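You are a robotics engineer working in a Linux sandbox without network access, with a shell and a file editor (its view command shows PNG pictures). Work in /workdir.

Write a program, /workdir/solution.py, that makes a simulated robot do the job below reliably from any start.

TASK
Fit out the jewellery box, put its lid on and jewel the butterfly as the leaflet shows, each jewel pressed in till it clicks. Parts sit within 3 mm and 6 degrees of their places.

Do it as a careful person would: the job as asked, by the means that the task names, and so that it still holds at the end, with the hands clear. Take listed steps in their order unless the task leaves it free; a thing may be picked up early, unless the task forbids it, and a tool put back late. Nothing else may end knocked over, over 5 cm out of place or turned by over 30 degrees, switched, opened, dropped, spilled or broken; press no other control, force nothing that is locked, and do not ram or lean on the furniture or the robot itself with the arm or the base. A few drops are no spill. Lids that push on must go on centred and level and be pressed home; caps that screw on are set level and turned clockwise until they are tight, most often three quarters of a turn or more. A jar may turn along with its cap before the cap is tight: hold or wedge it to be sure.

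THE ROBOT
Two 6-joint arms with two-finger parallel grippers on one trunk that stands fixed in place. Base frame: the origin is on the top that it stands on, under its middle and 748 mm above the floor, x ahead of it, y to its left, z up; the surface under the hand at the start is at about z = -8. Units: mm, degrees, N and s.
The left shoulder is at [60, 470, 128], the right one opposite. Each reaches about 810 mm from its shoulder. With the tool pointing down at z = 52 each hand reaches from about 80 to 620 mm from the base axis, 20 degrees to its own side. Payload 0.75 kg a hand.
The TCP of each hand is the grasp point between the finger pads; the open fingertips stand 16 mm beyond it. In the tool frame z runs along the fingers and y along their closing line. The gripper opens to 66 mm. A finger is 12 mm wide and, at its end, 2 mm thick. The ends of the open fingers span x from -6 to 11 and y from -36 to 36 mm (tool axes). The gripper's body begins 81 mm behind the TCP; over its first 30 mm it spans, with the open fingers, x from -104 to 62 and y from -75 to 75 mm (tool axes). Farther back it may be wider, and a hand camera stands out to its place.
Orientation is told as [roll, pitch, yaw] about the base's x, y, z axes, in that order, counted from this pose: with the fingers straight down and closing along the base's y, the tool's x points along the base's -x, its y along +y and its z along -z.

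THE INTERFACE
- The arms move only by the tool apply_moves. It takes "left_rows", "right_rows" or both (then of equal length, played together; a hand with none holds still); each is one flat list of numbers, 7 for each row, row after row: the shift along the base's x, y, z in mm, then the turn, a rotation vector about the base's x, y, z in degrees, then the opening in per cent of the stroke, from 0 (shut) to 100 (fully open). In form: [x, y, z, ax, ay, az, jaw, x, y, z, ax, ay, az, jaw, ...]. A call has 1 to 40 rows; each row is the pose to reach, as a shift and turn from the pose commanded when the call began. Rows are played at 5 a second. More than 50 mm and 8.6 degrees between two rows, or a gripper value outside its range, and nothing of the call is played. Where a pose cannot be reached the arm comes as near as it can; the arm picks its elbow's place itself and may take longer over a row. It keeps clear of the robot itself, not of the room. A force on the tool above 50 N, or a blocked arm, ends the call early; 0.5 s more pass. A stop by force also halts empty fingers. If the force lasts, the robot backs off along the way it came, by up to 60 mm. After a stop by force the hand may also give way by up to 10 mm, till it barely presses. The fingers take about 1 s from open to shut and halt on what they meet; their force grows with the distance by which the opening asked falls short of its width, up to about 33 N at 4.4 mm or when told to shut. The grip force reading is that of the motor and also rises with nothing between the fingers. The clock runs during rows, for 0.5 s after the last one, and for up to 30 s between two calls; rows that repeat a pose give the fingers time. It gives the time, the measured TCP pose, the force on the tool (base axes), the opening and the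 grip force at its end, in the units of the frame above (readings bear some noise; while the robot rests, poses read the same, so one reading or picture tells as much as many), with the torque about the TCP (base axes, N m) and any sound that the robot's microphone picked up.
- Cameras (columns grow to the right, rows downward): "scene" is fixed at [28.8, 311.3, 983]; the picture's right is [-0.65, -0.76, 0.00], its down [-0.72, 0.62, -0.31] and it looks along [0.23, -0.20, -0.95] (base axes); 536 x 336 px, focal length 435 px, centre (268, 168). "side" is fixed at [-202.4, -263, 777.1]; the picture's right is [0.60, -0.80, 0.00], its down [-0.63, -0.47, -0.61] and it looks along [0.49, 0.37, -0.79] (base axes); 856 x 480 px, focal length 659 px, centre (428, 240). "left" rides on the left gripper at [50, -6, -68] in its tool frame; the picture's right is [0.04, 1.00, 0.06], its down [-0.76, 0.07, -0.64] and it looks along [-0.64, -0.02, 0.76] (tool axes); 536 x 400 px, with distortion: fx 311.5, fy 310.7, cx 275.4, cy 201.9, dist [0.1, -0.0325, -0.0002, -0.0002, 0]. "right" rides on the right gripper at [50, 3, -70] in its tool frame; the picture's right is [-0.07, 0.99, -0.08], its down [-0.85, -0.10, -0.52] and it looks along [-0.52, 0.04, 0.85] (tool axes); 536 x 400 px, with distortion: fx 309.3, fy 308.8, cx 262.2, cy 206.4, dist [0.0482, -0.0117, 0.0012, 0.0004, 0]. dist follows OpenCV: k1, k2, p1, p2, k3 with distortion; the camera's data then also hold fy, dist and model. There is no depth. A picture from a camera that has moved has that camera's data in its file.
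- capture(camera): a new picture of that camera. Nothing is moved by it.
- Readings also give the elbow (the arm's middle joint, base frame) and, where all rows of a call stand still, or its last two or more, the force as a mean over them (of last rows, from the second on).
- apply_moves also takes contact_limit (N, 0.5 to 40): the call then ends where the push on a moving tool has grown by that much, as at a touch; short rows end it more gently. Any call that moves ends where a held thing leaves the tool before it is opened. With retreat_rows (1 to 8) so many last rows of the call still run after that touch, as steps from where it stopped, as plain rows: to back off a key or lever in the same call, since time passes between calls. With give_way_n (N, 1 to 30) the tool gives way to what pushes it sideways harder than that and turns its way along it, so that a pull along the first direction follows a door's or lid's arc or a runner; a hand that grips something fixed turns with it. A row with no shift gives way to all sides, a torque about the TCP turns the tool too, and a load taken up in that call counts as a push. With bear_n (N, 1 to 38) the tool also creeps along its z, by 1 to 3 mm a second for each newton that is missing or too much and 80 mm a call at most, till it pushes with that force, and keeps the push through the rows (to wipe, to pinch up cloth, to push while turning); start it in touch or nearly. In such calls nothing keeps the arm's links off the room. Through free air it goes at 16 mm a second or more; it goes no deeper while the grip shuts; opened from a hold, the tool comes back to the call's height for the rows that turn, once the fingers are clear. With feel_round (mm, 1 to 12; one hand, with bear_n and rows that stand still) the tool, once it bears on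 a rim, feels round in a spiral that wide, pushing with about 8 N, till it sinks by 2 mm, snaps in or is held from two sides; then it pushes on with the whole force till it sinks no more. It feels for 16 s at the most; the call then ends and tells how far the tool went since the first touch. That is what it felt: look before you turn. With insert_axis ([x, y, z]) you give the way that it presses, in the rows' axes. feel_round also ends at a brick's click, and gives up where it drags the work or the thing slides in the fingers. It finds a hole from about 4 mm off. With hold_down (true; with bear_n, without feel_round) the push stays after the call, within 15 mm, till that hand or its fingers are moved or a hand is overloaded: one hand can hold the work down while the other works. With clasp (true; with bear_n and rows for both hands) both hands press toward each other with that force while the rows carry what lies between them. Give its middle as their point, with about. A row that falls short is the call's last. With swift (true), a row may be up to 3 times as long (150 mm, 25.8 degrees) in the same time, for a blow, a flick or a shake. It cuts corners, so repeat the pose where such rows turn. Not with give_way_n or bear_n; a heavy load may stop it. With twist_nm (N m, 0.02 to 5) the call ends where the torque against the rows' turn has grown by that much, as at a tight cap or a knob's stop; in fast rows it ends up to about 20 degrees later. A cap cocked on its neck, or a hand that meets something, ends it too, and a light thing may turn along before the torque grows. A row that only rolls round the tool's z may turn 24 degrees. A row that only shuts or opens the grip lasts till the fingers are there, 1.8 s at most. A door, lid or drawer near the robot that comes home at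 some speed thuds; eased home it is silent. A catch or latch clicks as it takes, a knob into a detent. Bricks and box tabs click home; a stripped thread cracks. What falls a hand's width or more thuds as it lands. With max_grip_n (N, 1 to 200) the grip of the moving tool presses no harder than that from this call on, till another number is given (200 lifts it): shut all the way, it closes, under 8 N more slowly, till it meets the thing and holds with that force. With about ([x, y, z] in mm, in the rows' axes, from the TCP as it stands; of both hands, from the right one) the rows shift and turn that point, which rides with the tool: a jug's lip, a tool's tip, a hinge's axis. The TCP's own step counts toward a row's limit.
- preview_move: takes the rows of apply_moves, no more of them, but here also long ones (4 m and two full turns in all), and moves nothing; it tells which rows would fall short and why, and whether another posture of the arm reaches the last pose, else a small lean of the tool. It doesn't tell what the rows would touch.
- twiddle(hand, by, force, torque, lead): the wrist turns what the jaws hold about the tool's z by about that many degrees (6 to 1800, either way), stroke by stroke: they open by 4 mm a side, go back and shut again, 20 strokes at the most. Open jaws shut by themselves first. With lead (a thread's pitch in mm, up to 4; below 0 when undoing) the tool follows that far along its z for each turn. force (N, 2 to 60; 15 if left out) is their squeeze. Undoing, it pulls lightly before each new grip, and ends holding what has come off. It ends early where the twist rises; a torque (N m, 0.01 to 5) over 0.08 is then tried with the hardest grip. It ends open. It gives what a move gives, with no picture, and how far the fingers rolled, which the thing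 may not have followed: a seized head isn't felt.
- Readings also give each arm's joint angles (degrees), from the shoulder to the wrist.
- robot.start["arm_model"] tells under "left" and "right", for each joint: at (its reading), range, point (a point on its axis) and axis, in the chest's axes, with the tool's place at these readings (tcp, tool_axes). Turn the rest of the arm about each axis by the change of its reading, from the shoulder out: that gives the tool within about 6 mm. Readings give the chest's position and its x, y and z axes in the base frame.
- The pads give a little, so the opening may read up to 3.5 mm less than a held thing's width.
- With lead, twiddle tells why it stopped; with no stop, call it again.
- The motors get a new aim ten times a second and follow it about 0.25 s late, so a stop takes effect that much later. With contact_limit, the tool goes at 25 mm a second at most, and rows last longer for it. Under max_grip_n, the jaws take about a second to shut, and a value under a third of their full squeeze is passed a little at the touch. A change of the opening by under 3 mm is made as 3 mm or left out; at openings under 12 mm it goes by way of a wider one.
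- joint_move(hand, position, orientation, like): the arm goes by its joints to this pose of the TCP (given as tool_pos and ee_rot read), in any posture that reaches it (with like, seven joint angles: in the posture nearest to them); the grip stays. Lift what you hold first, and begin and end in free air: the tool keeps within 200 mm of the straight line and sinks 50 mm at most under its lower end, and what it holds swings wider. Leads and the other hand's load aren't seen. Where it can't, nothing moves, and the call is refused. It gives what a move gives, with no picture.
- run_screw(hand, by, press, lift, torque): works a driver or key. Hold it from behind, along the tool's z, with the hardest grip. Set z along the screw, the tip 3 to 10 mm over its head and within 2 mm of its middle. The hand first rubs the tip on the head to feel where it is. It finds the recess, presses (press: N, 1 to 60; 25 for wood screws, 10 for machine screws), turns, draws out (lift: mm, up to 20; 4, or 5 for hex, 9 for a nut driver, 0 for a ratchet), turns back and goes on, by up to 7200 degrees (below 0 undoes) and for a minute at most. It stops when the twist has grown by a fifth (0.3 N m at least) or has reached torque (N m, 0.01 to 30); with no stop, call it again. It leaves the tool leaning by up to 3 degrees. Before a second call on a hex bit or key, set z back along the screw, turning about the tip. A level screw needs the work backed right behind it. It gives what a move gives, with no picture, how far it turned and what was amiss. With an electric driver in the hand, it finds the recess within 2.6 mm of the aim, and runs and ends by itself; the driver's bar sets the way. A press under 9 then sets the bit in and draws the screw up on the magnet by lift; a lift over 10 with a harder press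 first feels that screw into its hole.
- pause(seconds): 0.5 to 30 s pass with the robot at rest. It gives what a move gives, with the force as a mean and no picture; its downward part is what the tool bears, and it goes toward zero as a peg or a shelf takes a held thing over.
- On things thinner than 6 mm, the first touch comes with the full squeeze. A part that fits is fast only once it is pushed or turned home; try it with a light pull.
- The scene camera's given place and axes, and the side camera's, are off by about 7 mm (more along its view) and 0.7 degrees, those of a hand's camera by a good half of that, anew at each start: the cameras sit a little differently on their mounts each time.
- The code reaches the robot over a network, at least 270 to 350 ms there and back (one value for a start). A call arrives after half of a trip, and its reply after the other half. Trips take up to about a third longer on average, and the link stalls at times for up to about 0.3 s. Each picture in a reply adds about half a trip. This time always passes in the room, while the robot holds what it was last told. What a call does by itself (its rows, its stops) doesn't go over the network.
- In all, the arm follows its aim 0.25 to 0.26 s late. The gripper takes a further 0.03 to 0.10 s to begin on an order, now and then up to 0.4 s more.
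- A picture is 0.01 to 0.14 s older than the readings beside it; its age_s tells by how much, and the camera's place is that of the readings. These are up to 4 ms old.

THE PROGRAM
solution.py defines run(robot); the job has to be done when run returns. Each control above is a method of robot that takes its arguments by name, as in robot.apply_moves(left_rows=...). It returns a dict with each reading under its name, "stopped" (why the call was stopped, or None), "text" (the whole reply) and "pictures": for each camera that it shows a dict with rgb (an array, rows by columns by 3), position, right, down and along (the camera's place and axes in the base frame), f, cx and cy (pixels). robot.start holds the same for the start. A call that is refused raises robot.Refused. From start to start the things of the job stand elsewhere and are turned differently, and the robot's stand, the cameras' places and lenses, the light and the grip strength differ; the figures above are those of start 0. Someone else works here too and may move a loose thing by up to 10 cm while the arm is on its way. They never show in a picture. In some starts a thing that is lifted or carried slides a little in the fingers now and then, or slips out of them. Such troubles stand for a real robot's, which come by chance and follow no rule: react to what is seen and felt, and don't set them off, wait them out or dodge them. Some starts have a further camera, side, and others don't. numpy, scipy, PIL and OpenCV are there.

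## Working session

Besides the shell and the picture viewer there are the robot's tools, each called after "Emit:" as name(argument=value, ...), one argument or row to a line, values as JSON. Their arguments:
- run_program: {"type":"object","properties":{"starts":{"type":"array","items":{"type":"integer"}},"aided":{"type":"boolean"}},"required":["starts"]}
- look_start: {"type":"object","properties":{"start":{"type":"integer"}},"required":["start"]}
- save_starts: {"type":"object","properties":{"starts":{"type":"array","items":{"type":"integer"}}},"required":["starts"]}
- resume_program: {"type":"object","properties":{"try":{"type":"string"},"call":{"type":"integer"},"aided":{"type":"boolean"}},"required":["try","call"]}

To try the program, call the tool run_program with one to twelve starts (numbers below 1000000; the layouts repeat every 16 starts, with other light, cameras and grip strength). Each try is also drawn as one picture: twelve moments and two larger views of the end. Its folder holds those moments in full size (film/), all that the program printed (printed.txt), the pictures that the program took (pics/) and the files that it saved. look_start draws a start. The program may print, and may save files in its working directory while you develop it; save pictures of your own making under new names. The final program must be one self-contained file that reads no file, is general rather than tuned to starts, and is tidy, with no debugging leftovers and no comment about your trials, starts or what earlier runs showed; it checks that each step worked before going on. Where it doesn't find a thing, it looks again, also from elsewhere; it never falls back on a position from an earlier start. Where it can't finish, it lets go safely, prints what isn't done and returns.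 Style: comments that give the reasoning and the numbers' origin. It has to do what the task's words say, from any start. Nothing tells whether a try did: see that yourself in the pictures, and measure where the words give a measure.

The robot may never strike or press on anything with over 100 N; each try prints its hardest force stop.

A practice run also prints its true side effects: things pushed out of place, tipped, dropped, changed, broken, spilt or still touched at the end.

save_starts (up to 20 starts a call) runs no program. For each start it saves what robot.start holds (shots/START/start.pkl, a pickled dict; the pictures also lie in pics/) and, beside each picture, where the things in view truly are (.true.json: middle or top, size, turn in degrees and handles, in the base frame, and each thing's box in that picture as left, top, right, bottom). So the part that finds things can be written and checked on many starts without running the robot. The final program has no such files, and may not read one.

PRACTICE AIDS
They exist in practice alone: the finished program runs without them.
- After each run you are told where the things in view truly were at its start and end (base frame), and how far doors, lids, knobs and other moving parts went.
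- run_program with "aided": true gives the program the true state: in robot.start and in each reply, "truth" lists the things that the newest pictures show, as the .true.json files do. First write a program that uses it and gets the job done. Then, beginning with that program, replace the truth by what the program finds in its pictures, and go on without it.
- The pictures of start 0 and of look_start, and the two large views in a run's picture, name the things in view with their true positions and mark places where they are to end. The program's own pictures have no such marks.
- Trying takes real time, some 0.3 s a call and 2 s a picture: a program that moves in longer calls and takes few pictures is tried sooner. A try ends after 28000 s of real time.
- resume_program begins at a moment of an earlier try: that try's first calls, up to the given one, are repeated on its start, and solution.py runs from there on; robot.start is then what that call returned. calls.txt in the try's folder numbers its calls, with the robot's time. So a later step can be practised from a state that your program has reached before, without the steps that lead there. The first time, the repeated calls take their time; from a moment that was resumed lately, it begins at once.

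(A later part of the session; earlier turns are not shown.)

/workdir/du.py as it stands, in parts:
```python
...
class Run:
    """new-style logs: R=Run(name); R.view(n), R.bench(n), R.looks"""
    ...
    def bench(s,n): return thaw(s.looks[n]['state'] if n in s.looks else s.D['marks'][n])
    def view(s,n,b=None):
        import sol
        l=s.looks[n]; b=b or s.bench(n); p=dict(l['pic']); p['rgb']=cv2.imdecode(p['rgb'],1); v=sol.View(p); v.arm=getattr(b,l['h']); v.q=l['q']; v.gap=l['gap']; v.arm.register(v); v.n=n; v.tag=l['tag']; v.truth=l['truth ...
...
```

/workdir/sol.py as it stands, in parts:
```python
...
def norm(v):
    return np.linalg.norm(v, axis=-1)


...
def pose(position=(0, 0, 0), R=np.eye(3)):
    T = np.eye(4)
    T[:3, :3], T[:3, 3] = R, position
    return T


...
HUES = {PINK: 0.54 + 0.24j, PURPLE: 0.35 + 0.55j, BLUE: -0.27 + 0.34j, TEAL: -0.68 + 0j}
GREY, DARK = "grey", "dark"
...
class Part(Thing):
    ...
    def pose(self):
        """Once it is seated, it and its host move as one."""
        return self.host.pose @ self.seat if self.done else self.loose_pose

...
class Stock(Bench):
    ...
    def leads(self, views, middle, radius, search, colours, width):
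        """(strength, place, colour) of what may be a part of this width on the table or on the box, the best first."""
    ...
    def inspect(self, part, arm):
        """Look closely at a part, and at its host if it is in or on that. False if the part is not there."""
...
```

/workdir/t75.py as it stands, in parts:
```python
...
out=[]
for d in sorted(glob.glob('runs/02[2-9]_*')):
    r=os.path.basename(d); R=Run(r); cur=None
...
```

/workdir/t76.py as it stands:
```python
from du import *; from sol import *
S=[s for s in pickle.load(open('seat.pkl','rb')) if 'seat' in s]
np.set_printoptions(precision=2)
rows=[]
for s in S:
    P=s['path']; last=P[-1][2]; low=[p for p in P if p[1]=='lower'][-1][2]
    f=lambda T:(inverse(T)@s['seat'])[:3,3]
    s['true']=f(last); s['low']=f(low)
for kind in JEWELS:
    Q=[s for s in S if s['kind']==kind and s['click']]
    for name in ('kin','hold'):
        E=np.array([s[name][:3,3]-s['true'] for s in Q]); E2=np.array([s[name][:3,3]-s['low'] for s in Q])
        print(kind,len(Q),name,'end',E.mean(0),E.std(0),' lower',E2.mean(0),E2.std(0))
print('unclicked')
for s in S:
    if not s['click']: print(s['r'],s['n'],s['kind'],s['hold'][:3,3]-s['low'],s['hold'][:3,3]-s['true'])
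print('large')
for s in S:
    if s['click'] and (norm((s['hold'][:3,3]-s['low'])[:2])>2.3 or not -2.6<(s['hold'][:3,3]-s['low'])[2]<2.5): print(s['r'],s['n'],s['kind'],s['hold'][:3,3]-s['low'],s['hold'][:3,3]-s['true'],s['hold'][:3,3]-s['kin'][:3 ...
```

Emit:
run_program(
  starts=[74,127,142,145,146,147,149,150,153,154,155,156],
  aided=true,
)

```text
start 74: the program ran to its end; ended at 2332 s after 1000 calls; force stops 0; side effects: none; picture: runs/027_start74/film.png
truly, at the start (base frame, mm): walnut jewellery box middle [213.0, 184.0, 24.0], turned -85.0 degrees; butterfly lid middle [285.0, 423.0, 18.0], turned -106.0 degrees; long divider middle [294.0, -85.0, 24.0], turned 86.0 degrees; short divider middle [326.0, -44.0, 24.0], turned 88.0 degrees; short divider middle [356.0, -45.0, 24.0], turned 88.0 degrees; purple ring pad middle [332.0, -142.0, 26.0], turned -178.0 degrees; large teal jewel middle [167.0, 32.0, 10.0], turned -16.0 degrees; large teal jewel middle [296.0, 49.0, 10.0], turned -174.0 degrees; small pink jewel middle [280.0, -227.0, 9.0], turned 153.0 degrees; small pink jewel middle [250.0, 39.0, 9.0], turned -36.0 degrees; small blue jewel middle [247.0, -125.0, 14.0], turned -124.0 degrees; small blue jewel middle [206.0, -81.0, 14.0], turned -5.0 degrees; large purple jewel middle [203.0, -165.0, 15.0], turned 110.0 degrees; large purple jewel middle [250.0, -41.0, 15.0], turned 21.0 degrees; small teal jewel middle [208.0, -39.0, 14.0], turned 71.0 degrees; small teal jewel middle [245.0, -167.0, 14.0], turned -23.0 degrees
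truly, at the end (base frame, mm): walnut jewellery box middle [214.0, 181.0, 24.0], turned -85.0 degrees; butterfly lid middle [215.0, 180.0, 62.0], turned -84.0 degrees; long divider middle [215.0, 181.0, 23.0], turned -85.0 degrees; short divider middle [212.0, 209.0, 23.0], turned -175.0 degrees; short divider middle [218.0, 152.0, 23.0], turned -175.0 degrees; purple ring pad middle [187.0, 176.0, 25.0], turned 99.0 degrees; large teal jewel middle [247.0, 246.0, 64.0], turned 94.0 degrees; large teal jewel middle [259.0, 122.0, 64.0], turned -5.0 degrees; small pink jewel middle [232.0, 212.0, 63.0], turned -5.0 degrees; small pink jewel middle [238.0, 152.0, 63.0], turned -31.0 degrees; small blue jewel middle [219.0, 239.0, 63.0], turned -159.0 degrees; small blue jewel middle [231.0, 124.0, 63.0], turned 150.0 degrees; large purple jewel middle [186.0, 127.0, 64.0], turned 62.0 degrees; large purple jewel middle [176.0, 227.0, 64.0], turned 147.0 degrees; small teal jewel middle [202.0, 153.0, 63.0], turned 152.0 degrees; small teal jewel middle [197.0, 205.0, 63.0], turned -43.0 degrees
done 15 calls 1000 cpu 146

start 127: the program ran to its end; ended at 2063 s after 888 calls; force stops 0; side effects: none; picture: runs/027_start127/film.png
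truly, at the start (base frame, mm): walnut jewellery box middle [304.0, 167.0, 18.0], turned 105.0 degrees; butterfly lid middle [268.0, 462.0, 11.0], turned -2.0 degrees; long divider middle [293.0, -92.0, 18.0], turned 84.0 degrees; short divider middle [335.0, -53.0, 18.0], turned 87.0 degrees; short divider middle [365.0, -55.0, 18.0], turned 87.0 degrees; purple ring pad middle [370.0, -183.0, 20.0], turned -25.0 degrees; large teal jewel middle [259.0, -49.0, 9.0], turned -104.0 degrees; large teal jewel middle [257.0, -91.0, 9.0], turned -28.0 degrees; small pink jewel middle [254.0, -133.0, 8.0], turned 37.0 degrees; small pink jewel middle [273.0, 35.0, 3.0], turned -41.0 degrees; small blue jewel middle [203.0, 39.0, 3.0], turned 115.0 degrees; small blue jewel middle [212.0, -130.0, 8.0], turned 95.0 degrees; large purple jewel middle [220.0, -5.0, 9.0], turned 165.0 degrees; large purple jewel middle [210.0, -172.0, 9.0], turned -159.0 degrees; small teal jewel middle [252.0, -175.0, 8.0], turned 55.0 degrees; small teal jewel middle [215.0, -88.0, 8.0], turned 123.0 degrees
truly, at the end (base frame, mm): walnut jewellery box middle [305.0, 166.0, 18.0], turned 105.0 degrees; butterfly lid middle [305.0, 165.0, 55.0], turned 105.0 degrees; long divider middle [305.0, 166.0, 17.0], turned 105.0 degrees; short divider middle [298.0, 194.0, 17.0], turned 15.0 degrees; short divider middle [313.0, 138.0, 17.0], turned 15.0 degrees; purple ring pad middle [333.0, 173.0, 18.0], turned -74.0 degrees; large teal jewel middle [252.0, 216.0, 58.0], turned 0.0 degrees; large teal jewel middle [284.0, 96.0, 58.0], turned 76.0 degrees; small pink jewel middle [293.0, 131.0, 57.0], turned -48.0 degrees; small pink jewel middle [278.0, 189.0, 57.0], turned 124.0 degrees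; small blue jewel middle [280.0, 219.0, 57.0], turned -66.0 degrees; small blue jewel middle [310.0, 107.0, 57.0], turned -115.0 degrees; large purple jewel middle [351.0, 126.0, 58.0], turned -150.0 degrees; large purple jewel middle [325.0, 222.0, 58.0], turned -139.0 degrees; small teal jewel middle [327.0, 144.0, 57.0], turned -75.0 degrees; small teal jewel middle [314.0, 195.0, 57.0], turned 153.0 degrees
done 15 calls 888 cpu 101

start 142: the program ran to its end; ended at 1890 s after 833 calls; force stops 0; side effects: none; picture: runs/027_start142/film.png
truly, at the start (base frame, mm): walnut jewellery box middle [274.0, 239.0, 22.0], turned -85.0 degrees; butterfly lid middle [312.0, 539.0, 15.0], turned -177.0 degrees; long divider middle [289.0, -22.0, 22.0], turned 84.0 degrees; short divider middle [334.0, 8.0, 22.0], turned 86.0 degrees; short divider middle [353.0, 13.0, 22.0], turned 84.0 degrees; purple ring pad middle [348.0, -121.0, 23.0], turned -148.0 degrees; large teal jewel middle [210.0, 70.0, 12.0], turned -63.0 degrees; large teal jewel middle [243.0, -18.0, 12.0], turned -89.0 degrees; small pink jewel middle [202.0, -13.0, 12.0], turned -6.0 degrees; small pink jewel middle [263.0, 110.0, 7.0], turned -6.0 degrees; small blue jewel middle [239.0, -59.0, 12.0], turned 144.0 degrees; small blue jewel middle [291.0, -133.0, 5.0], turned -82.0 degrees; large purple jewel middle [203.0, -129.0, 7.0], turned -109.0 degrees; large purple jewel middle [248.0, 24.0, 12.0], turned -10.0 degrees; small teal jewel middle [197.0, -55.0, 12.0], turned -147.0 degrees; small teal jewel middle [206.0, 29.0, 12.0], turned 38.0 degrees
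truly, at the end (base frame, mm): walnut jewellery box middle [275.0, 236.0, 22.0], turned -85.0 degrees; butterfly lid middle [276.0, 235.0, 59.0], turned -85.0 degrees; long divider middle [275.0, 236.0, 21.0], turned -85.0 degrees; short divider middle [273.0, 264.0, 21.0], turned 5.0 degrees; short divider middle [278.0, 207.0, 21.0], turned 5.0 degrees; purple ring pad middle [247.0, 235.0, 22.0], turned 97.0 degrees; large teal jewel middle [308.0, 300.0, 61.0], turned 153.0 degrees; large teal jewel middle [320.0, 177.0, 61.0], turned 52.0 degrees; small pink jewel middle [293.0, 267.0, 61.0], turned 75.0 degrees; small pink jewel middle [299.0, 207.0, 61.0], turned 0.0 degrees; small blue jewel middle [291.0, 178.0, 61.0], turned 75.0 degrees; small blue jewel middle [281.0, 294.0, 61.0], turned 172.0 degrees; large purple jewel middle [238.0, 282.0, 61.0], turned -76.0 degrees; large purple jewel middle [247.0, 182.0, 61.0], turned -125.0 degrees; small teal jewel middle [258.0, 260.0, 61.0], turned -52.0 degrees; small teal jewel middle [263.0, 208.0, 61.0], turned 134.0 degrees
done 15 calls 833 cpu 103

start 145: the program ran to its end; ended at 2118 s after 913 calls; force stops 0; side effects: none; picture: runs/027_start145/film.png
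truly, at the start (base frame, mm): walnut jewellery box middle [312.0, 174.0, 23.0], turned 175.0 degrees; butterfly lid middle [324.0, 387.0, 16.0], turned -46.0 degrees; long divider middle [306.0, -86.0, 23.0], turned 81.0 degrees; short divider middle [356.0, -48.0, 23.0], turned 86.0 degrees; short divider middle [398.0, -56.0, 23.0], turned 86.0 degrees; purple ring pad middle [389.0, -180.0, 25.0], turned -61.0 degrees; large teal jewel middle [282.0, 41.0, 8.0], turned 176.0 degrees; large teal jewel middle [280.0, -42.0, 13.0], turned 167.0 degrees; small pink jewel middle [203.0, -126.0, 6.0], turned 49.0 degrees; small pink jewel middle [327.0, 40.0, 8.0], turned -40.0 degrees; small blue jewel middle [274.0, -126.0, 13.0], turned 117.0 degrees; small blue jewel middle [297.0, -198.0, 8.0], turned 60.0 degrees; large purple jewel middle [247.0, -192.0, 8.0], turned -44.0 degrees; large purple jewel middle [277.0, -84.0, 13.0], turned 26.0 degrees; small teal jewel middle [238.0, -39.0, 13.0], turned 108.0 degrees; small teal jewel middle [414.0, -56.0, 8.0], turned 24.0 degrees
truly, at the end (base frame, mm): walnut jewellery box middle [312.0, 174.0, 23.0], turned 175.0 degrees; butterfly lid middle [313.0, 174.0, 60.0], turned 175.0 degrees; long divider middle [312.0, 174.0, 22.0], turned 175.0 degrees; short divider middle [283.0, 176.0, 22.0], turned 85.0 degrees; short divider middle [341.0, 171.0, 22.0], turned 85.0 degrees; purple ring pad middle [316.0, 204.0, 23.0], turned -5.0 degrees; large teal jewel middle [371.0, 130.0, 62.0], turned -115.0 degrees; large teal jewel middle [247.0, 142.0, 62.0], turned 145.0 degrees; small pink jewel middle [341.0, 151.0, 62.0], turned -155.0 degrees; small pink jewel middle [281.0, 157.0, 62.0], turned 134.0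 degrees; small blue jewel middle [369.0, 159.0, 62.0], turned 52.0 degrees; small blue jewel middle [254.0, 170.0, 62.0], turned -36.0 degrees; large purple jewel middle [366.0, 203.0, 62.0], turned 165.0 degrees; large purple jewel middle [266.0, 213.0, 62.0], turned -84.0 degrees; small teal jewel middle [288.0, 192.0, 62.0], turned 42.0 degrees; small teal jewel middle [340.0, 187.0, 62.0], turned -177.0 degrees
done 15 calls 913 cpu 99

start 146: the program ran to its end; ended at 2511 s after 1052 calls; force stops 0; side effects: none; picture: runs/027_start146/film.png
truly, at the start (base frame, mm): walnut jewellery box middle [218.0, 207.0, 23.0], turned -175.0 degrees; butterfly lid middle [275.0, 429.0, 17.0], turned 66.0 degrees; long divider middle [292.0, -86.0, 23.0], turned 92.0 degrees; short divider middle [321.0, -43.0, 23.0], turned 92.0 degrees; short divider middle [351.0, -42.0, 23.0], turned 92.0 degrees; purple ring pad middle [358.0, -176.0, 25.0], turned -74.0 degrees; large teal jewel middle [306.0, 49.0, 8.0], turned -93.0 degrees; large teal jewel middle [208.0, -174.0, 14.0], turned 151.0 degrees; small pink jewel middle [243.0, -4.0, 13.0], turned -138.0 degrees; small pink jewel middle [248.0, -130.0, 13.0], turned 55.0 degrees; small blue jewel middle [353.0, 50.0, 8.0], turned 170.0 degrees; small blue jewel middle [266.0, -230.0, 8.0], turned 54.0 degrees; large purple jewel middle [246.0, -88.0, 14.0], turned -151.0 degrees; large purple jewel middle [212.0, 42.0, 8.0], turned -27.0 degrees; small teal jewel middle [206.0, -132.0, 13.0], turned -20.0 degrees; small teal jewel middle [204.0, -90.0, 13.0], turned 64.0 degrees
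truly, at the end (base frame, mm): walnut jewellery box middle [219.0, 205.0, 23.0], turned -176.0 degrees; butterfly lid middle [219.0, 204.0, 61.0], turned -176.0 degrees; long divider middle [219.0, 204.0, 22.0], turned -176.0 degrees; short divider middle [248.0, 207.0, 22.0], turned -86.0 degrees; short divider middle [190.0, 202.0, 22.0], turned 94.0 degrees; purple ring pad middle [217.0, 234.0, 24.0], turned 7.0 degrees; large teal jewel middle [160.0, 161.0, 63.0], turned -134.0 degrees; large teal jewel middle [284.0, 170.0, 63.0], turned 55.0 degrees; small pink jewel middle [191.0, 182.0, 62.0], turned -104.0 degrees; small pink jewel middle [251.0, 186.0, 62.0], turned -41.0 degrees; small blue jewel middle [162.0, 190.0, 62.0], turned 159.0 degrees; small blue jewel middle [278.0, 198.0, 62.0], turned 172.0 degrees; large purple jewel middle [267.0, 241.0, 63.0], turned -163.0 degrees; large purple jewel middle [167.0, 234.0, 63.0], turned 97.0 degrees; small teal jewel middle [192.0, 218.0, 62.0], turned 3.0 degrees; small teal jewel middle [244.0, 222.0, 62.0], turned -81.0 degrees
done 15 calls 1052 cpu 229

start 147: the program ran to its end; ended at 1847 s after 781 calls; force stops 0; side effects: none; picture: runs/027_start147/film.png
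truly, at the start (base frame, mm): walnut jewellery box middle [291.0, 21.0, 19.0], turned -154.0 degrees; butterfly lid middle [212.0, 249.0, 12.0], turned -12.0 degrees; long divider middle [323.0, -256.0, 19.0], turned 95.0 degrees; short divider middle [349.0, -211.0, 19.0], turned 95.0 degrees; short divider middle [378.0, -209.0, 19.0], turned 95.0 degrees; purple ring pad middle [377.0, -304.0, 21.0], turned 97.0 degrees; large teal jewel middle [229.0, -129.0, 4.0], turned 102.0 degrees; large teal jewel middle [277.0, -260.0, 9.0], turned -87.0 degrees; small pink jewel middle [231.0, -223.0, 9.0], turned 17.0 degrees; small pink jewel middle [239.0, -306.0, 9.0], turned 93.0 degrees; small blue jewel middle [269.0, -177.0, 9.0], turned 46.0 degrees; small blue jewel middle [285.0, -344.0, 9.0], turned 178.0 degrees; large purple jewel middle [243.0, -348.0, 9.0], turned 152.0 degrees; large purple jewel middle [273.0, -219.0, 9.0], turned 146.0 degrees; small teal jewel middle [281.0, -302.0, 9.0], turned 4.0 degrees; small teal jewel middle [235.0, -264.0, 9.0], turned 104.0 degrees
truly, at the end (base frame, mm): walnut jewellery box middle [291.0, 23.0, 19.0], turned -154.0 degrees; butterfly lid middle [291.0, 22.0, 56.0], turned -154.0 degrees; long divider middle [291.0, 23.0, 18.0], turned -154.0 degrees; short divider middle [265.0, 10.0, 18.0], turned 116.0 degrees; short divider middle [317.0, 35.0, 18.0], turned -64.0 degrees; purple ring pad middle [279.0, 48.0, 19.0], turned -155.0 degrees; large teal jewel middle [252.0, -39.0, 58.0], turned 38.0 degrees; large teal jewel middle [364.0, 15.0, 58.0], turned -91.0 degrees; small pink jewel middle [273.0, -9.0, 58.0], turned 148.0 degrees; small pink jewel middle [327.0, 17.0, 58.0], turned 14.0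 degrees; small blue jewel middle [243.0, -12.0, 58.0], turned 161.0 degrees; small blue jewel middle [348.0, 38.0, 58.0], turned 128.0 degrees; large purple jewel middle [322.0, 74.0, 58.0], turned 103.0 degrees; large purple jewel middle [231.0, 31.0, 58.0], turned -129.0 degrees; small teal jewel middle [308.0, 48.0, 58.0], turned -61.0 degrees; small teal jewel middle [261.0, 25.0, 58.0], turned 39.0 degrees
done 15 calls 781 cpu 92

start 149: the program ran to its end; ended at 1870 s after 800 calls; force stops 0; side effects: none; picture: runs/027_start149/film.png
truly, at the start (base frame, mm): walnut jewellery box middle [219.0, 3.0, 16.0], turned 91.0 degrees; butterfly lid middle [222.0, 268.0, 10.0], turned -76.0 degrees; long divider middle [295.0, -300.0, 16.0], turned 85.0 degrees; short divider middle [328.0, -260.0, 16.0], turned 85.0 degrees; short divider middle [348.0, -263.0, 16.0], turned 86.0 degrees; purple ring pad middle [344.0, -388.0, 18.0], turned 41.0 degrees; large teal jewel middle [211.0, -176.0, 1.0], turned 92.0 degrees; large teal jewel middle [249.0, -296.0, 7.0], turned -151.0 degrees; small pink jewel middle [203.0, -334.0, 6.0], turned 103.0 degrees; small pink jewel middle [293.0, -156.0, 1.0], turned -77.0 degrees; small blue jewel middle [207.0, -292.0, 6.0], turned 124.0 degrees; small blue jewel middle [242.0, -379.0, 6.0], turned -168.0 degrees; large purple jewel middle [200.0, -376.0, 7.0], turned 13.0 degrees; large purple jewel middle [252.0, -254.0, 7.0], turned 44.0 degrees; small teal jewel middle [211.0, -250.0, 6.0], turned 167.0 degrees; small teal jewel middle [245.0, -337.0, 6.0], turned 80.0 degrees
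truly, at the end (base frame, mm): walnut jewellery box middle [224.0, 20.0, 16.0], turned 91.0 degrees; butterfly lid middle [225.0, 21.0, 54.0], turned 91.0 degrees; long divider middle [224.0, 20.0, 15.0], turned 91.0 degrees; short divider middle [225.0, -9.0, 15.0], turned -179.0 degrees; short divider middle [224.0, 49.0, 15.0], turned -179.0 degrees; purple ring pad middle [253.0, 20.0, 17.0], turned 91.0 degrees; large teal jewel middle [186.0, 82.0, 56.0], turned 138.0 degrees; large teal jewel middle [188.0, -42.0, 56.0], turned -89.0 degrees; small pink jewel middle [204.0, 51.0, 55.0], turned 163.0 degrees; small pink jewel middle [205.0, -9.0, 55.0], turned 164.0 degrees; small blue jewel middle [214.0, 79.0, 55.0], turned -100.0 degrees; small blue jewel middle [216.0, -37.0, 55.0], turned 87.0 degrees; large purple jewel middle [258.0, 72.0, 56.0], turned 114.0 degrees; large purple jewel middle [260.0, -28.0, 56.0], turned -149.0 degrees; small teal jewel middle [240.0, 47.0, 55.0], turned 106.0 degrees; small teal jewel middle [241.0, -5.0, 55.0], turned -159.0 degrees
done 15 calls 800 cpu 90

start 150: the program ran to its end; ended at 2153 s after 920 calls; force stops 0; side effects: none; picture: runs/027_start150/film.png
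truly, at the start (base frame, mm): walnut jewellery box middle [310.0, 168.0, 20.0], turned 152.0 degrees; butterfly lid middle [287.0, 452.0, 13.0], turned -54.0 degrees; long divider middle [309.0, -76.0, 20.0], turned 87.0 degrees; short divider middle [341.0, -36.0, 20.0], turned 87.0 degrees; short divider middle [371.0, -38.0, 20.0], turned 87.0 degrees; purple ring pad middle [356.0, -194.0, 18.0], turned -41.0 degrees; large teal jewel middle [265.0, -32.0, 10.0], turned 88.0 degrees; large teal jewel middle [263.0, -74.0, 10.0], turned 115.0 degrees; small pink jewel middle [261.0, -116.0, 10.0], turned -97.0 degrees; small pink jewel middle [290.0, 55.0, 4.0], turned -116.0 degrees; small blue jewel middle [223.0, -30.0, 10.0], turned -132.0 degrees; small blue jewel middle [263.0, -184.0, 3.0], turned -79.0 degrees; large purple jewel middle [201.0, -212.0, 5.0], turned 124.0 degrees; large purple jewel middle [226.0, 12.0, 10.0], turned -141.0 degrees; small teal jewel middle [219.0, -113.0, 10.0], turned 147.0 degrees; small teal jewel middle [397.0, 52.0, 4.0], turned -180.0 degrees
truly, at the end (base frame, mm): walnut jewellery box middle [310.0, 167.0, 20.0], turned 152.0 degrees; butterfly lid middle [310.0, 166.0, 57.0], turned 152.0 degrees; long divider middle [310.0, 167.0, 19.0], turned 152.0 degrees; short divider middle [336.0, 153.0, 19.0], turned -118.0 degrees; short divider middle [285.0, 181.0, 19.0], turned -118.0 degrees; purple ring pad middle [324.0, 194.0, 20.0], turned -31.0 degrees; large teal jewel middle [347.0, 104.0, 59.0], turned 135.0 degrees; large teal jewel middle [238.0, 162.0, 59.0], turned -123.0 degrees; small pink jewel middle [327.0, 135.0, 59.0], turned -140.0 degrees; small pink jewel middle [274.0, 163.0, 59.0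], turned -10.0 degrees; small blue jewel middle [254.0, 185.0, 59.0], turned -25.0 degrees; small blue jewel middle [357.0, 130.0, 59.0], turned 148.0 degrees; large purple jewel middle [370.0, 173.0, 59.0], turned 71.0 degrees; large purple jewel middle [282.0, 220.0, 59.0], turned 70.0 degrees; small teal jewel middle [295.0, 193.0, 59.0], turned 163.0 degrees; small teal jewel middle [341.0, 168.0, 59.0], turned 1.0 degrees
done 15 calls 920 cpu 111

start 153: the program ran to its end; ended at 1947 s after 858 calls; force stops 0; side effects: none; picture: runs/027_start153/film.png
truly, at the start (base frame, mm): walnut jewellery box middle [348.0, 143.0, 18.0], turned -179.0 degrees; butterfly lid middle [345.0, 354.0, 11.0], turned 56.0 degrees; long divider middle [332.0, -59.0, 18.0], turned 86.0 degrees; short divider middle [365.0, -19.0, 18.0], turned 86.0 degrees; short divider middle [407.0, -16.0, 18.0], turned 85.0 degrees; purple ring pad middle [374.0, -128.0, 20.0], turned 63.0 degrees; large teal jewel middle [289.0, -14.0, 9.0], turned 126.0 degrees; large teal jewel middle [286.0, -56.0, 9.0], turned 59.0 degrees; small pink jewel middle [170.0, -113.0, 2.0], turned 79.0 degrees; small pink jewel middle [284.0, -98.0, 8.0], turned 144.0 degrees; small blue jewel middle [244.0, -53.0, 8.0], turned 3.0 degrees; small blue jewel middle [343.0, -194.0, 3.0], turned -178.0 degrees; large purple jewel middle [239.0, -137.0, 9.0], turned 164.0 degrees; large purple jewel middle [250.0, 31.0, 9.0], turned -175.0 degrees; small teal jewel middle [292.0, 28.0, 8.0], turned 17.0 degrees; small teal jewel middle [247.0, -11.0, 8.0], turned -35.0 degrees
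truly, at the end (base frame, mm): walnut jewellery box middle [348.0, 144.0, 18.0], turned -179.0 degrees; butterfly lid middle [349.0, 143.0, 55.0], turned -179.0 degrees; long divider middle [348.0, 144.0, 17.0], turned -179.0 degrees; short divider middle [319.0, 143.0, 17.0], turned 91.0 degrees; short divider middle [377.0, 145.0, 17.0], turned -89.0 degrees; purple ring pad middle [349.0, 174.0, 18.0], turned -178.0 degrees; large teal jewel middle [411.0, 106.0, 58.0], turned 143.0 degrees; large teal jewel middle [287.0, 104.0, 58.0], turned -148.0 degrees; small pink jewel middle [379.0, 124.0, 57.0], turned -35.0 degrees; small pink jewel middle [319.0, 123.0, 57.0], turned -137.0 degrees; small blue jewel middle [407.0, 134.0, 57.0], turned 50.0 degrees; small blue jewel middle [291.0, 132.0, 57.0], turned -132.0 degrees; large purple jewel middle [298.0, 176.0, 58.0], turned 30.0 degrees; large purple jewel middle [398.0, 178.0, 58.0], turned -84.0 degrees; small teal jewel middle [322.0, 159.0, 57.0], turned -102.0 degrees; small teal jewel middle [374.0, 160.0, 57.0], turned 27.0 degrees
done 15 calls 858 cpu 109

start 154: the program ran to its end; ended at 2291 s after 988 calls; force stops 0; side effects: none; picture: runs/027_start154/film.png
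truly, at the start (base frame, mm): walnut jewellery box middle [213.0, 184.0, 24.0], turned -85.0 degrees; butterfly lid middle [285.0, 423.0, 18.0], turned -106.0 degrees; long divider middle [294.0, -85.0, 24.0], turned 86.0 degrees; short divider middle [326.0, -44.0, 24.0], turned 88.0 degrees; short divider middle [356.0, -45.0, 24.0], turned 88.0 degrees; purple ring pad middle [332.0, -142.0, 26.0], turned -178.0 degrees; large teal jewel middle [167.0, 32.0, 10.0], turned -16.0 degrees; large teal jewel middle [296.0, 49.0, 10.0], turned -174.0 degrees; small pink jewel middle [287.0, -221.0, 9.0], turned 128.0 degrees; small pink jewel middle [250.0, 39.0, 9.0], turned -36.0 degrees; small blue jewel middle [247.0, -125.0, 14.0], turned -124.0 degrees; small blue jewel middle [206.0, -81.0, 14.0], turned -5.0 degrees; large purple jewel middle [203.0, -165.0, 15.0], turned 110.0 degrees; large purple jewel middle [250.0, -41.0, 15.0], turned 21.0 degrees; small teal jewel middle [208.0, -39.0, 14.0], turned 71.0 degrees; small teal jewel middle [245.0, -167.0, 14.0], turned -23.0 degrees
truly, at the end (base frame, mm): walnut jewellery box middle [213.0, 184.0, 24.0], turned -85.0 degrees; butterfly lid middle [213.0, 185.0, 62.0], turned -85.0 degrees; long divider middle [213.0, 184.0, 23.0], turned -85.0 degrees; short divider middle [211.0, 213.0, 23.0], turned 5.0 degrees; short divider middle [215.0, 155.0, 23.0], turned -175.0 degrees; purple ring pad middle [182.0, 182.0, 25.0], turned -85.0 degrees; large teal jewel middle [245.0, 250.0, 64.0], turned 108.0 degrees; large teal jewel middle [256.0, 126.0, 64.0], turned -155.0 degrees; small pink jewel middle [230.0, 216.0, 63.0], turned 164.0 degrees; small pink jewel middle [235.0, 156.0, 63.0],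 turned 176.0 degrees; small blue jewel middle [218.0, 243.0, 63.0], turned 0.0 degrees; small blue jewel middle [228.0, 128.0, 63.0], turned 104.0 degrees; large purple jewel middle [183.0, 132.0, 64.0], turned -166.0 degrees; large purple jewel middle [175.0, 232.0, 64.0], turned 10.0 degrees; small teal jewel middle [199.0, 157.0, 63.0], turned -165.0 degrees; small teal jewel middle [195.0, 209.0, 63.0], turned 0.0 degrees
done 15 calls 988 cpu 118

start 155: the program ran to its end; ended at 1874 s after 836 calls; force stops 0; side effects: none; picture: runs/027_start155/film.png
truly, at the start (base frame, mm): walnut jewellery box middle [350.0, 194.0, 23.0], turned -16.0 degrees; butterfly lid middle [277.0, 440.0, 17.0], turned 79.0 degrees; long divider middle [328.0, -57.0, 24.0], turned 88.0 degrees; short divider middle [361.0, -17.0, 24.0], turned 86.0 degrees; short divider middle [391.0, -19.0, 24.0], turned 86.0 degrees; purple ring pad middle [370.0, -126.0, 25.0], turned 166.0 degrees; large teal jewel middle [285.0, -12.0, 14.0], turned 66.0 degrees; large teal jewel middle [282.0, -54.0, 14.0], turned -82.0 degrees; small pink jewel middle [238.0, -94.0, 13.0], turned -73.0 degrees; small pink jewel middle [374.0, 73.0, 8.0], turned -131.0 degrees; small blue jewel middle [243.0, -10.0, 13.0], turned -13.0 degrees; small blue jewel middle [277.0, -138.0, 13.0], turned 98.0 degrees; large purple jewel middle [235.0, -135.0, 14.0], turned -158.0 degrees; large purple jewel middle [246.0, 32.0, 14.0], turned -60.0 degrees; small teal jewel middle [279.0, -96.0, 13.0], turned 105.0 degrees; small teal jewel middle [240.0, -52.0, 13.0], turned -87.0 degrees
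truly, at the end (base frame, mm): walnut jewellery box middle [353.0, 191.0, 23.0], turned -16.0 degrees; butterfly lid middle [354.0, 192.0, 61.0], turned -16.0 degrees; long divider middle [353.0, 191.0, 22.0], turned -16.0 degrees; short divider middle [381.0, 183.0, 22.0], turned -106.0 degrees; short divider middle [326.0, 199.0, 22.0], turned -106.0 degrees; purple ring pad middle [346.0, 164.0, 24.0], turned 168.0 degrees; large teal jewel middle [424.0, 211.0, 63.0], turned -85.0 degrees; large teal jewel middle [305.0, 245.0, 63.0], turned -127.0 degrees; small pink jewel middle [330.0, 219.0, 62.0], turned -44.0 degrees; small pink jewel middle [388.0, 203.0, 62.0], turned -11.0 degrees; small blue jewel middle [412.0, 185.0, 62.0], turned -178.0 degrees; small blue jewel middle [301.0, 217.0, 62.0], turned -142.0 degrees; large purple jewel middle [393.0, 145.0, 63.0], turned -68.0 degrees; large purple jewel middle [296.0, 172.0, 63.0], turned 150.0 degrees; small teal jewel middle [324.0, 183.0, 62.0], turned 150.0 degrees; small teal jewel middle [374.0, 169.0, 62.0], turned -87.0 degrees
done 15 calls 836 cpu 95

start 156: the program ran to its end; ended at 1847 s after 803 calls; force stops 0; side effects: none; picture: runs/027_start156/film.png
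truly, at the start (base frame, mm): walnut jewellery box middle [266.0, 6.0, 17.0], turned 172.0 degrees; butterfly lid middle [245.0, 264.0, 11.0], turned 120.0 degrees; long divider middle [331.0, -241.0, 17.0], turned 91.0 degrees; short divider middle [360.0, -198.0, 17.0], turned 91.0 degrees; short divider middle [401.0, -206.0, 17.0], turned 90.0 degrees; purple ring pad middle [379.0, -306.0, 19.0], turned 18.0 degrees; large teal jewel middle [241.0, -159.0, 8.0], turned -161.0 degrees; large teal jewel middle [246.0, -327.0, 8.0], turned -145.0 degrees; small pink jewel middle [245.0, -285.0, 7.0], turned -70.0 degrees; small pink jewel middle [283.0, -158.0, 7.0], turned 36.0 degrees; small blue jewel middle [220.0, -114.0, 2.0], turned -27.0 degrees; small blue jewel middle [300.0, -353.0, 2.0], turned -14.0 degrees; large purple jewel middle [285.0, -242.0, 8.0], turned 58.0 degrees; large purple jewel middle [275.0, -114.0, 3.0], turned -162.0 degrees; small teal jewel middle [287.0, -284.0, 7.0], turned 168.0 degrees; small teal jewel middle [390.0, -110.0, 2.0], turned 115.0 degrees
truly, at the end (base frame, mm): walnut jewellery box middle [266.0, 7.0, 17.0], turned 171.0 degrees; butterfly lid middle [267.0, 8.0, 55.0], turned 171.0 degrees; long divider middle [266.0, 7.0, 16.0], turned 171.0 degrees; short divider middle [295.0, 3.0, 16.0], turned 81.0 degrees; short divider middle [238.0, 12.0, 16.0], turned -99.0 degrees; purple ring pad middle [271.0, 37.0, 18.0], turned 173.0 degrees; large teal jewel middle [200.0, -20.0, 57.0], turned 41.0 degrees; large teal jewel middle [322.0, -39.0, 57.0], turned 147.0 degrees; small pink jewel middle [234.0, -8.0, 56.0], turned -80.0 degrees; small pink jewel middle [293.0, -17.0, 56.0], turned 179.0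 degrees; small blue jewel middle [208.0, 7.0, 56.0], turned 160.0 degrees; small blue jewel middle [323.0, -11.0, 56.0], turned 52.0 degrees; large purple jewel middle [223.0, 49.0, 57.0], turned -145.0 degrees; large purple jewel middle [321.0, 34.0, 57.0], turned -155.0 degrees; small teal jewel middle [295.0, 19.0, 56.0], turned 145.0 degrees; small teal jewel middle [244.0, 27.0, 56.0], turned 91.0 degrees
done 15 calls 803 cpu 86
```

```bash
cd /workdir && export OMP_NUM_THREADS=1 && grep "TROUBLE\|push_home\|STOPPED\|clicks 0.*xx" runs/027_*/notes.txt | sed 's/runs.027_start//; s/.notes.txt//' | cut -c1-100; for f in runs/027_*/notes.txt; do echo $f $(grep -c "inspect.*FAILED" $f) $(grep -c take_stock $f); done; grep "locate\|track box 3\|=====" runs/027_start149/notes.txt | cut -c1-120 | head -20; sed -i 's/02\[2-9\]_/02[7-9]_/' t75.py; python3 t75.py; python3 t76.py | cut -c1-150
```

```text
154:561 1346s push_home jewel ok
156:301 784s push_home ring pad ok
156:326 834s push_home ring pad ok
74:343 850s push_home ring pad ok
runs/027_start127/notes.txt 0 2
runs/027_start142/notes.txt 0 2
runs/027_start145/notes.txt 0 2
runs/027_start146/notes.txt 20 4
runs/027_start147/notes.txt 0 2
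runs/027_start149/notes.txt 0 2
runs/027_start150/notes.txt 2 2
runs/027_start153/notes.txt 2 2
runs/027_start154/notes.txt 1 2
runs/027_start155/notes.txt 0 2
runs/027_start156/notes.txt 0 2
runs/027_start74/notes.txt 6 3
117 316s ===== 0 long divider
134 350s track box 3 True 0.93/132 [ 0.3  0.  -0.2 -0.   0.   0.1]
157 412s track box 3 True 0.92/621 [ 0.4  2.  -0.3  0.  -0.  -0.1]
157 412s ===== 1 short divider
177 459s track box 3 True 0.98/147 [ 0.3  0.4  0.1 -0.  -0.   0.1]
202 527s track box 3 True 0.94/547 [ 0.6  4.  -0.6 -0.   0.   0. ]
202 527s ===== 2 short divider
222 576s track box 3 True 0.99/165 [-0.1 -0.3  1.   0.  -0.   0. ]
245 630s track box 3 True 0.92/547 [ 1.4  2.8 -0.3 -0.  -0.   0.1]
245 630s ===== 3 ring pad
263 672s track box 3 True 1.00/118 [ 0.2  0.5  0.3  0.   0.  -0. ]
273 700s track box 3 True 1.00/126 [ 0.3  0.   0.2 -0.   0.   0. ]
287 740s track box 3 True 0.96/339 [-0.1  0.3 -0.4  0.   0.  -0.1]
293 750s locate box [221.5  10.7  -7.7] y91 t0 TRUE walnut je [222  12  16] y92 t0
293 750s ===== 4 lid
353 867s ===== 5 small pink jewel
389 944s ===== 6 small pink jewel
433 1038s ===== 7 small teal jewel
485 1161s ===== 8 small teal jewel
522 1245s ===== 9 small blue jewel
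120
small pink jewel 22 kin end [-0.17 -0.05  0.23] [0.57 0.42 0.4 ]  lower [-0.17 -0.05 -0.08] [0.58 0.41 0.68]
small pink jewel 22 hold end [ 0.1  -0.09  0.2 ] [0.56 0.44 0.61]  lower [ 0.1  -0.09 -0.11] [0.57 0.4  0.91]
small teal jewel 23 kin end [-0.38  0.09  0.64] [0.47 0.34 0.96]  lower [-0.34  0.11  0.08] [0.57 0.44 1.05]
small teal jewel 23 hold end [-0.19  0.08  0.73] [0.51 0.4  1.26]  lower [-0.14  0.1   0.18] [0.59 0.5  0.91]
small blue jewel 22 kin end [-0.26  0.08  0.19] [0.29 0.54 0.74]  lower [-0.31  0.01 -0.14] [0.47 0.61 0.75]
small blue jewel 22 hold end [0.01 0.1  0.31] [0.32 0.5  0.62]  lower [-0.04  0.03 -0.03] [0.53 0.59 0.52]
large teal jewel 23 kin end [-0.38 -0.08  0.14] [0.7  0.5  1.57]  lower [-0.37 -0.1  -0.2 ] [0.82 0.59 1.79]
large teal jewel 23 hold end [-0.09 -0.04  0.44] [0.67 0.52 0.7 ]  lower [-0.09 -0.05  0.1 ] [0.76 0.61 0.74]
large purple jewel 23 kin end [-0.2  -0.13  0.52] [0.46 0.45 0.5 ]  lower [-0.21 -0.03  0.3 ] [0.41 0.46 0.5 ]
large purple jewel 23 hold end [ 0.1  -0.1   0.33] [0.39 0.45 0.55]  lower [0.1  0.   0.11] [0.36 0.51 0.65]
unclicked
027_start154 518 small pink jewel [ 0.03 -0.79 -0.17] [-0.08 -0.76 -0.15]
large
```

```bash
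cd /workdir && grep "take_stock\|inspect\|=====" runs/027_start146/notes.txt | sed -n '/===== 5/,$p' | grep -v " off " | sed "s/\['small pin', 'small tea', 'small blu', 'large tea', 'large pur'\]/ALL/" | cut -c1-420 | awk '/take_stock/{print;next}{print substr($0,1,125)}'; grep "take_stock" runs/027_start146/notes.txt | head -2;  grep "take_stock\|FAILED\|=====" runs/027_start74/notes.txt | head -12 | cut -c1-150
```

```text
391 923s ===== 5 small pink jewel
396 938s inspect left True ['small pin'] [247.7  -6.5  12.8] y0 t0 TRUE small pin [243  -4  13] y-138 t0 
429 1008s ===== 6 small pink jewel
434 1023s inspect right True ['small pin'] [ 252.4 -131.4   13. ] y0 t0 TRUE small pin [ 248 -130   13] y55 t0 
459 1090s inspect left True ['small pin'] [128.6 -48.5   7.9] y0 t0 TRUE small pin [125 -47   8] y-90 t0 
490 1148s ===== 7 small teal jewel
494 1156s inspect left True ['large tea'] [311.7  46.    7.6] y0 t0 TRUE large tea [306  49   8] y-93 t0 
500 1173s inspect right True ['large tea'] [ 212.3 -174.5   12.7] y0 t0 TRUE large tea [ 208 -173   14] y151 t0 
504 1182s inspect right True ['small tea'] [ 211.2 -132.6   12.7] y0 t0 TRUE small tea [ 206 -131   13] y-20 t0 
531 1253s inspect left True ['small tea'] [128.5 -48.2   7.6] y0 t0 TRUE small tea [124 -47   8] y-165 t0 
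563 1320s ===== 8 small teal jewel
567 1328s inspect left True ['small tea'] [207.4 -91.9  12.6] y-0 t0 TRUE small tea [204 -89  13] y64 t0 
598 1396s ===== 9 small blue jewel
602 1405s inspect left True ['small blu'] [358.4  46.9   7.8] y0 t0 TRUE small blu [353  50   8] y170 t0 
634 1471s ===== 10 small blue jewel
638 1484s inspect left FAILED ['small blu'] [523.9  85.9  13.2] y0 t0 TRUE large tea [306  49   8] y-93 t0 
644 1500s inspect right FAILED ALL [ 318.2 -299.3   13.2] y0 t0 TRUE small blu [ 266 -230    8] y54 t130 
648 1512s inspect right FAILED ALL [ 362.6 -269.    13.2] y0 t0 TRUE small blu [ 266 -230    8] y54 t130 
656 1536s inspect right FAILED ALL [296.1 -89.5  13.2] y0 t0 TRUE large pur [246 -87  14] y-151 t0 
665 1576s inspect left FAILED ALL [322.3 -45.2  13.2] y0 t0 TRUE large pur [246 -87  14] y-151 t0 
670 1594s inspect right FAILED ALL [ 334.4 -315.4   13.2] y0 t0 TRUE small blu [ 266 -230    8] y54 t130 
674 1605s inspect right FAILED ALL [ 279.9 -285.1   13.2] y0 t0 TRUE small blu [ 266 -230    8] y54 t130 
679 1626s inspect left FAILED ALL [352.5 -45.2  13.2] y0 t0 TRUE large tea [306  49   8] y-93 t0 
685 1647s inspect right FAILED ALL [ 324.3 -260.9   13.2] y0 t0 TRUE small blu [ 266 -230    8] y54 t130 
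690 1662s inspect left FAILED ['small pin'] [256.6 184.1  65.6] y-0 t0 TRUE small pin [251 186  62] y-40 t0 
694 1674s inspect left FAILED ALL [517.9  55.8  13.2] y0 t0 TRUE large tea [306  49   8] y-93 t0 
702 1701s inspect left FAILED ALL [461.4 231.3  13.2] y0 t0 TRUE small pin [251 186  62] y-40 t0 
719 1738s take_stock board [281.2 -88.2  -2.1] y-88 t0 [217  39]1 [249 -89]1 [311  46]1 [ 212 -174]1 [505  29]1 [ 249 -325]1 [499  81]1 [529  69]1 [248 152]5 [297 256]5 [253 238]5 [222 232]5 [240 174]5 [495  56]5 [479 229]5 [ 269 -229]5 [144 186]5 [291 210]5 [ 265 -316]5 [ 380 -326]5 [ 360 -318]1 [152 144]5 [297 154]5 [487  98]5
724 1750s inspect left FAILED ALL [249.  152.1  64.6] y0 t0 TRUE small pin [251 186  62] y-40 t0 
732 1772s inspect left FAILED ALL [297.4 257.   64.6] y0 t0 TRUE small tea [244 222  62] y-81 t0 
736 1784s inspect left FAILED ALL [253.  238.8  64.6] y0 t0 TRUE small tea [244 222  62] y-81 t0 
740 1794s inspect left FAILED ALL [222.8 232.8  64.6] y0 t0 TRUE small tea [244 222  62] y-81 t0 
744 1805s inspect left FAILED ['small pin'] [255.8 183.2  65.9] y0 t0 TRUE small pin [251 186  62] y-40 t0 
752 1832s inspect left FAILED ALL [495.7  56.4  13.2] y0 t0 TRUE large tea [306  49   8] y-93 t0 
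760 1854s inspect left FAILED ALL [479.6 229.8  13.2] y0 t0 TRUE small pin [251 186  62] y-40 t0 
765 1870s inspect right True ['small pin', 'small tea', 'small blu'] [ 270.3 -230.9    7.2] y-120 t128 TRUE small blu [ 266 -
795 1947s inspect left True ['small blu'] [130.7 -44.7   5.8] y163 t88 TRUE small blu [127 -45   7] y67 t93 
823 2017s inspect left True ['small blu'] [127.4 -34.8   6.6] y-159 t44 TRUE small blu [124 -33   6] y62 t43 
848 2070s inspect left True ['small blu'] [128.9 -38.3   7.8] y0 t0 TRUE small blu [125 -37   8] y49 t0 
880 2134s ===== 11 large teal jewel
884 2142s inspect left True ['large tea'] [311.8  45.3   7.6] y-0 t0 TRUE large tea [306  49   8] y-93 t0 
915 2202s ===== 12 large teal jewel
921 2219s inspect right True ['large tea'] [ 212.3 -174.4   12.7] y0 t0 TRUE large tea [ 208 -173   14] y151 t0 
947 2279s inspect left True ['large tea'] [129.  -46.8   7.6] y0 t0 TRUE large tea [125 -46   8] y126 t0 
978 2339s ===== 13 large purple jewel
982 2348s inspect left True ['large pur'] [217.4  40.1   7.7] y-0 t0 TRUE large pur [212  42   8] y-27 t0 
1013 2420s ===== 14 large purple jewel
1017 2429s inspect left True ['large pur'] [250.  -90.1  12.7] y0 t0 TRUE large pur [246 -88  14] y-151 t0 
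118 308s take_stock board [280.1 -89.5  -2.3] y-88 t0; long divider [296. -89.  23.] y92 t0; short divider [354.6 -45.5  22.9] y92 t0; short divider [324.6 -46.4  22.9] y92 t0 [217  39]1 [249 -89]1 [310  47]2 [358  47]1 [245  -5]1 [ 209 -176]2 [ 251 -134]1 [ 209 -134]2 [207 -91]2 [ 271 -228]5 [ 279 -287]5 [562 142]5 [568  91]1 [554  67]1 [459 232]5 [560 126]1
299 734s take_stock board [281.  -88.8  -2.1] y-88 t0 [217  39]1 [249 -89]1 [310  45]2 [247  -6]1 [358  47]1 [ 211 -176]2 [ 251 -131]1 [ 209 -133]2 [209 -89]2 [ 318 -299]5 [505  29]1 [ 362 -269]5 [ 249 -325]1 [499  81]1 [296 -89]5 [322 -45]5 [ 334 -315]5 [523  85]1 [ 279 -285]5 [352 -45]5 [ 324 -260]5
118 311s take_stock board [280.2 -86.2  -1.4] y-93 t0; long divider [296.1 -86.9  23.8] y85 t0; short divider [357.9 -47.6  23.7] y87 t0; short divide
118 311s ===== 0 long divider
122 319s inspect right FAILED ['long divi'] [296.1 -86.9  23.8] y85 t0 TRUE long divi [294 -85  24] y86 t0 
144 373s take_stock board [280.6 -86.9  -1. ] y-93 t0; long divider [296.3 -87.2  25.8] y85 t0; short divider [358.  -48.2  24.1] y88 t0; short divide
186 477s ===== 1 short divider
225 573s ===== 2 short divider
265 668s ===== 3 ring pad
354 870s ===== 4 lid
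412 978s take_stock board [280.5 -86.9  -0.9] y-93 t0 [ 203 -166]1 [251 -43]1 [209 -41]2 [253  37]1 [296  47]2 [169  31]2 [ 245 -170]2 [207 -83]1 [ 24
412 978s ===== 5 small pink jewel
447 1052s ===== 6 small pink jewel
452 1066s inspect right FAILED ['small pin'] [439.2 -33.5  13.5] y0 t0 TRUE large tea [296  49  10] y-174 t0 
```

```bash
cd /workdir && export OMP_NUM_THREADS=1 && grep "inspect.*FAILED \['\(long\|short\|ring\|lid\)" runs/02[3-9]_*/notes.txt | cut -c1-170; cat > t83.py <<'E'
from du import *; from sol import *; import sys,glob,os
out=[]
for d in sorted(glob.glob('runs/02[4-9]_*'))[int(sys.argv[1])::2]:
    r=os.path.basename(d); R=Run(r)
    for l in open(d+'/notes.txt'):
        if 'take_stock' not in l: continue
        n=int(l.split()[0]); ns=[]
        for k in sorted(R.looks)[::-1]:
            if k>n: continue
            t=R.looks[k]['tag']
            if 'take_stock' not in t: break
            if 'survey' in t or 'circle' in t: ns.append(k)
        if not ns or len(ns)>19: continue
        T={(t['name'],tuple(t['centre'])):t for k in ns for t in R.looks[k]['truth'] if t['name'].endswith('jewel') and t['tilt']>85}
        if not T: continue
        b=R.bench(min(k for k in R.looks if k>n)); V=[R.view(k,b) for k in ns]; b.blanks=[]; b.jewels=list(b.lid.guests)
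        for t in (*b.dividers,b.pad): t.lost=t.pose is None
        for v in V: v.rgb*=np.float32(getattr(v.arm,'gains',1))
        L=b.leads(V,np.array([290,b.box.pose[1,3]-250,b.table]),280,1,[GREY,*HUES,DARK],32)
        seen=[]
        for t in T.values():
            if any(norm(np.subtract(t['centre'],c))<5 for c in seen): continue
            seen.append(t['centre'])
            m=[(round(float(s),2),c,i) for i,(s,p,c) in enumerate(L) if norm((p-t['centre'])[:2])<14]
            if not m or m[0][0]<0.25: print(r,n,len(ns),t['name'],t['centre'],t['tilt'],m,flush=True)
E
(python3 t83.py 0 > o0.txt 2>&1 & python3 t83.py 1 > o1.txt 2>&1; wait); sort o0.txt o1.txt | cut -c1-170 | tail -50
```

```text
runs/023_start67/notes.txt:335 875s inspect left FAILED ['ring pad'] [140.6 -49.5  10.1] y-90 t1 TRUE purple ri [130   7   9] y93 t0 
runs/024_start87/notes.txt:375 902s inspect left FAILED ['lid'] [299.6 480.   11. ] y-90 t0 TRUE butterfly [240 415  13] y-90 t0 
runs/024_start97/notes.txt:281 714s inspect left FAILED ['ring pad'] [140.1 -26.8  13.1] y20 t1 TRUE purple ri [ 87 -53  13] y-160 t0 
runs/025_start120/notes.txt:281 713s inspect left FAILED ['ring pad'] [129.6 -42.8   9.6] y-70 t1 TRUE purple ri [119  51   7] y-73 t0 
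runs/025_start74/notes.txt:122 319s inspect right FAILED ['long divi'] [295.7 -86.8  23.7] y85 t0 TRUE long divi [294 -85  24] y86 t0 
runs/027_start146/notes.txt:277 691s inspect left FAILED ['ring pad'] [130.6  55.4  13. ] y60 t1 TRUE purple ri [131  -4  14] y-120 t0 
runs/027_start74/notes.txt:122 319s inspect right FAILED ['long divi'] [296.1 -86.9  23.8] y85 t0 TRUE long divi [294 -85  24] y86 t0 
024_start74 118 18 small pink jewel [280.0, -227.0, 9.0] 123 [(0.19, 'grey', 16), (0.12, 3, 23)]
024_start74 362 8 small pink jewel [280.0, -227.0, 9.0] 123 [(0.11, 'dark', 42), (0.1, 'grey', 46)]
024_start74 453 8 small pink jewel [280.0, -227.0, 9.0] 123 [(0.13, 'grey', 30), (0.12, 'dark', 36)]
024_start97 120 18 small pink jewel [153.0, -127.0, 7.0] 93 [(0.23, 'grey', 10)]
024_start97 303 8 small pink jewel [153.0, -127.0, 7.0] 93 [(0.19, 'grey', 11)]
024_start97 426 8 small pink jewel [153.0, -127.0, 7.0] 93 [(0.19, 'grey', 14)]
025_start74 144 8 small pink jewel [280.0, -227.0, 9.0] 123 [(0.14, 'grey', 24), (0.12, 'dark', 31)]
025_start74 428 8 small pink jewel [280.0, -227.0, 9.0] 123 [(0.15, 'grey', 28), (0.1, 'dark', 45)]
025_start74 556 8 small pink jewel [280.0, -227.0, 9.0] 123 [(0.16, 'grey', 22), (0.1, 'dark', 41)]
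027_start146 118 18 small blue jewel [266.0, -230.0, 8.0] 130 [(0.19, 'grey', 13)]
027_start146 299 8 small blue jewel [266.0, -230.0, 8.0] 130 [(0.09, 'grey', 28)]
027_start146 391 8 small blue jewel [266.0, -230.0, 8.0] 130 [(0.08, 'grey', 43)]
027_start146 719 8 small blue jewel [266.0, -230.0, 8.0] 130 [(0.1, 'grey', 25)]
027_start74 144 8 small pink jewel [280.0, -227.0, 9.0] 123 [(0.15, 'grey', 23), (0.11, 'dark', 38)]
027_start74 412 8 small pink jewel [280.0, -227.0, 9.0] 123 [(0.14, 'grey', 27), (0.12, 'dark', 38)]
```

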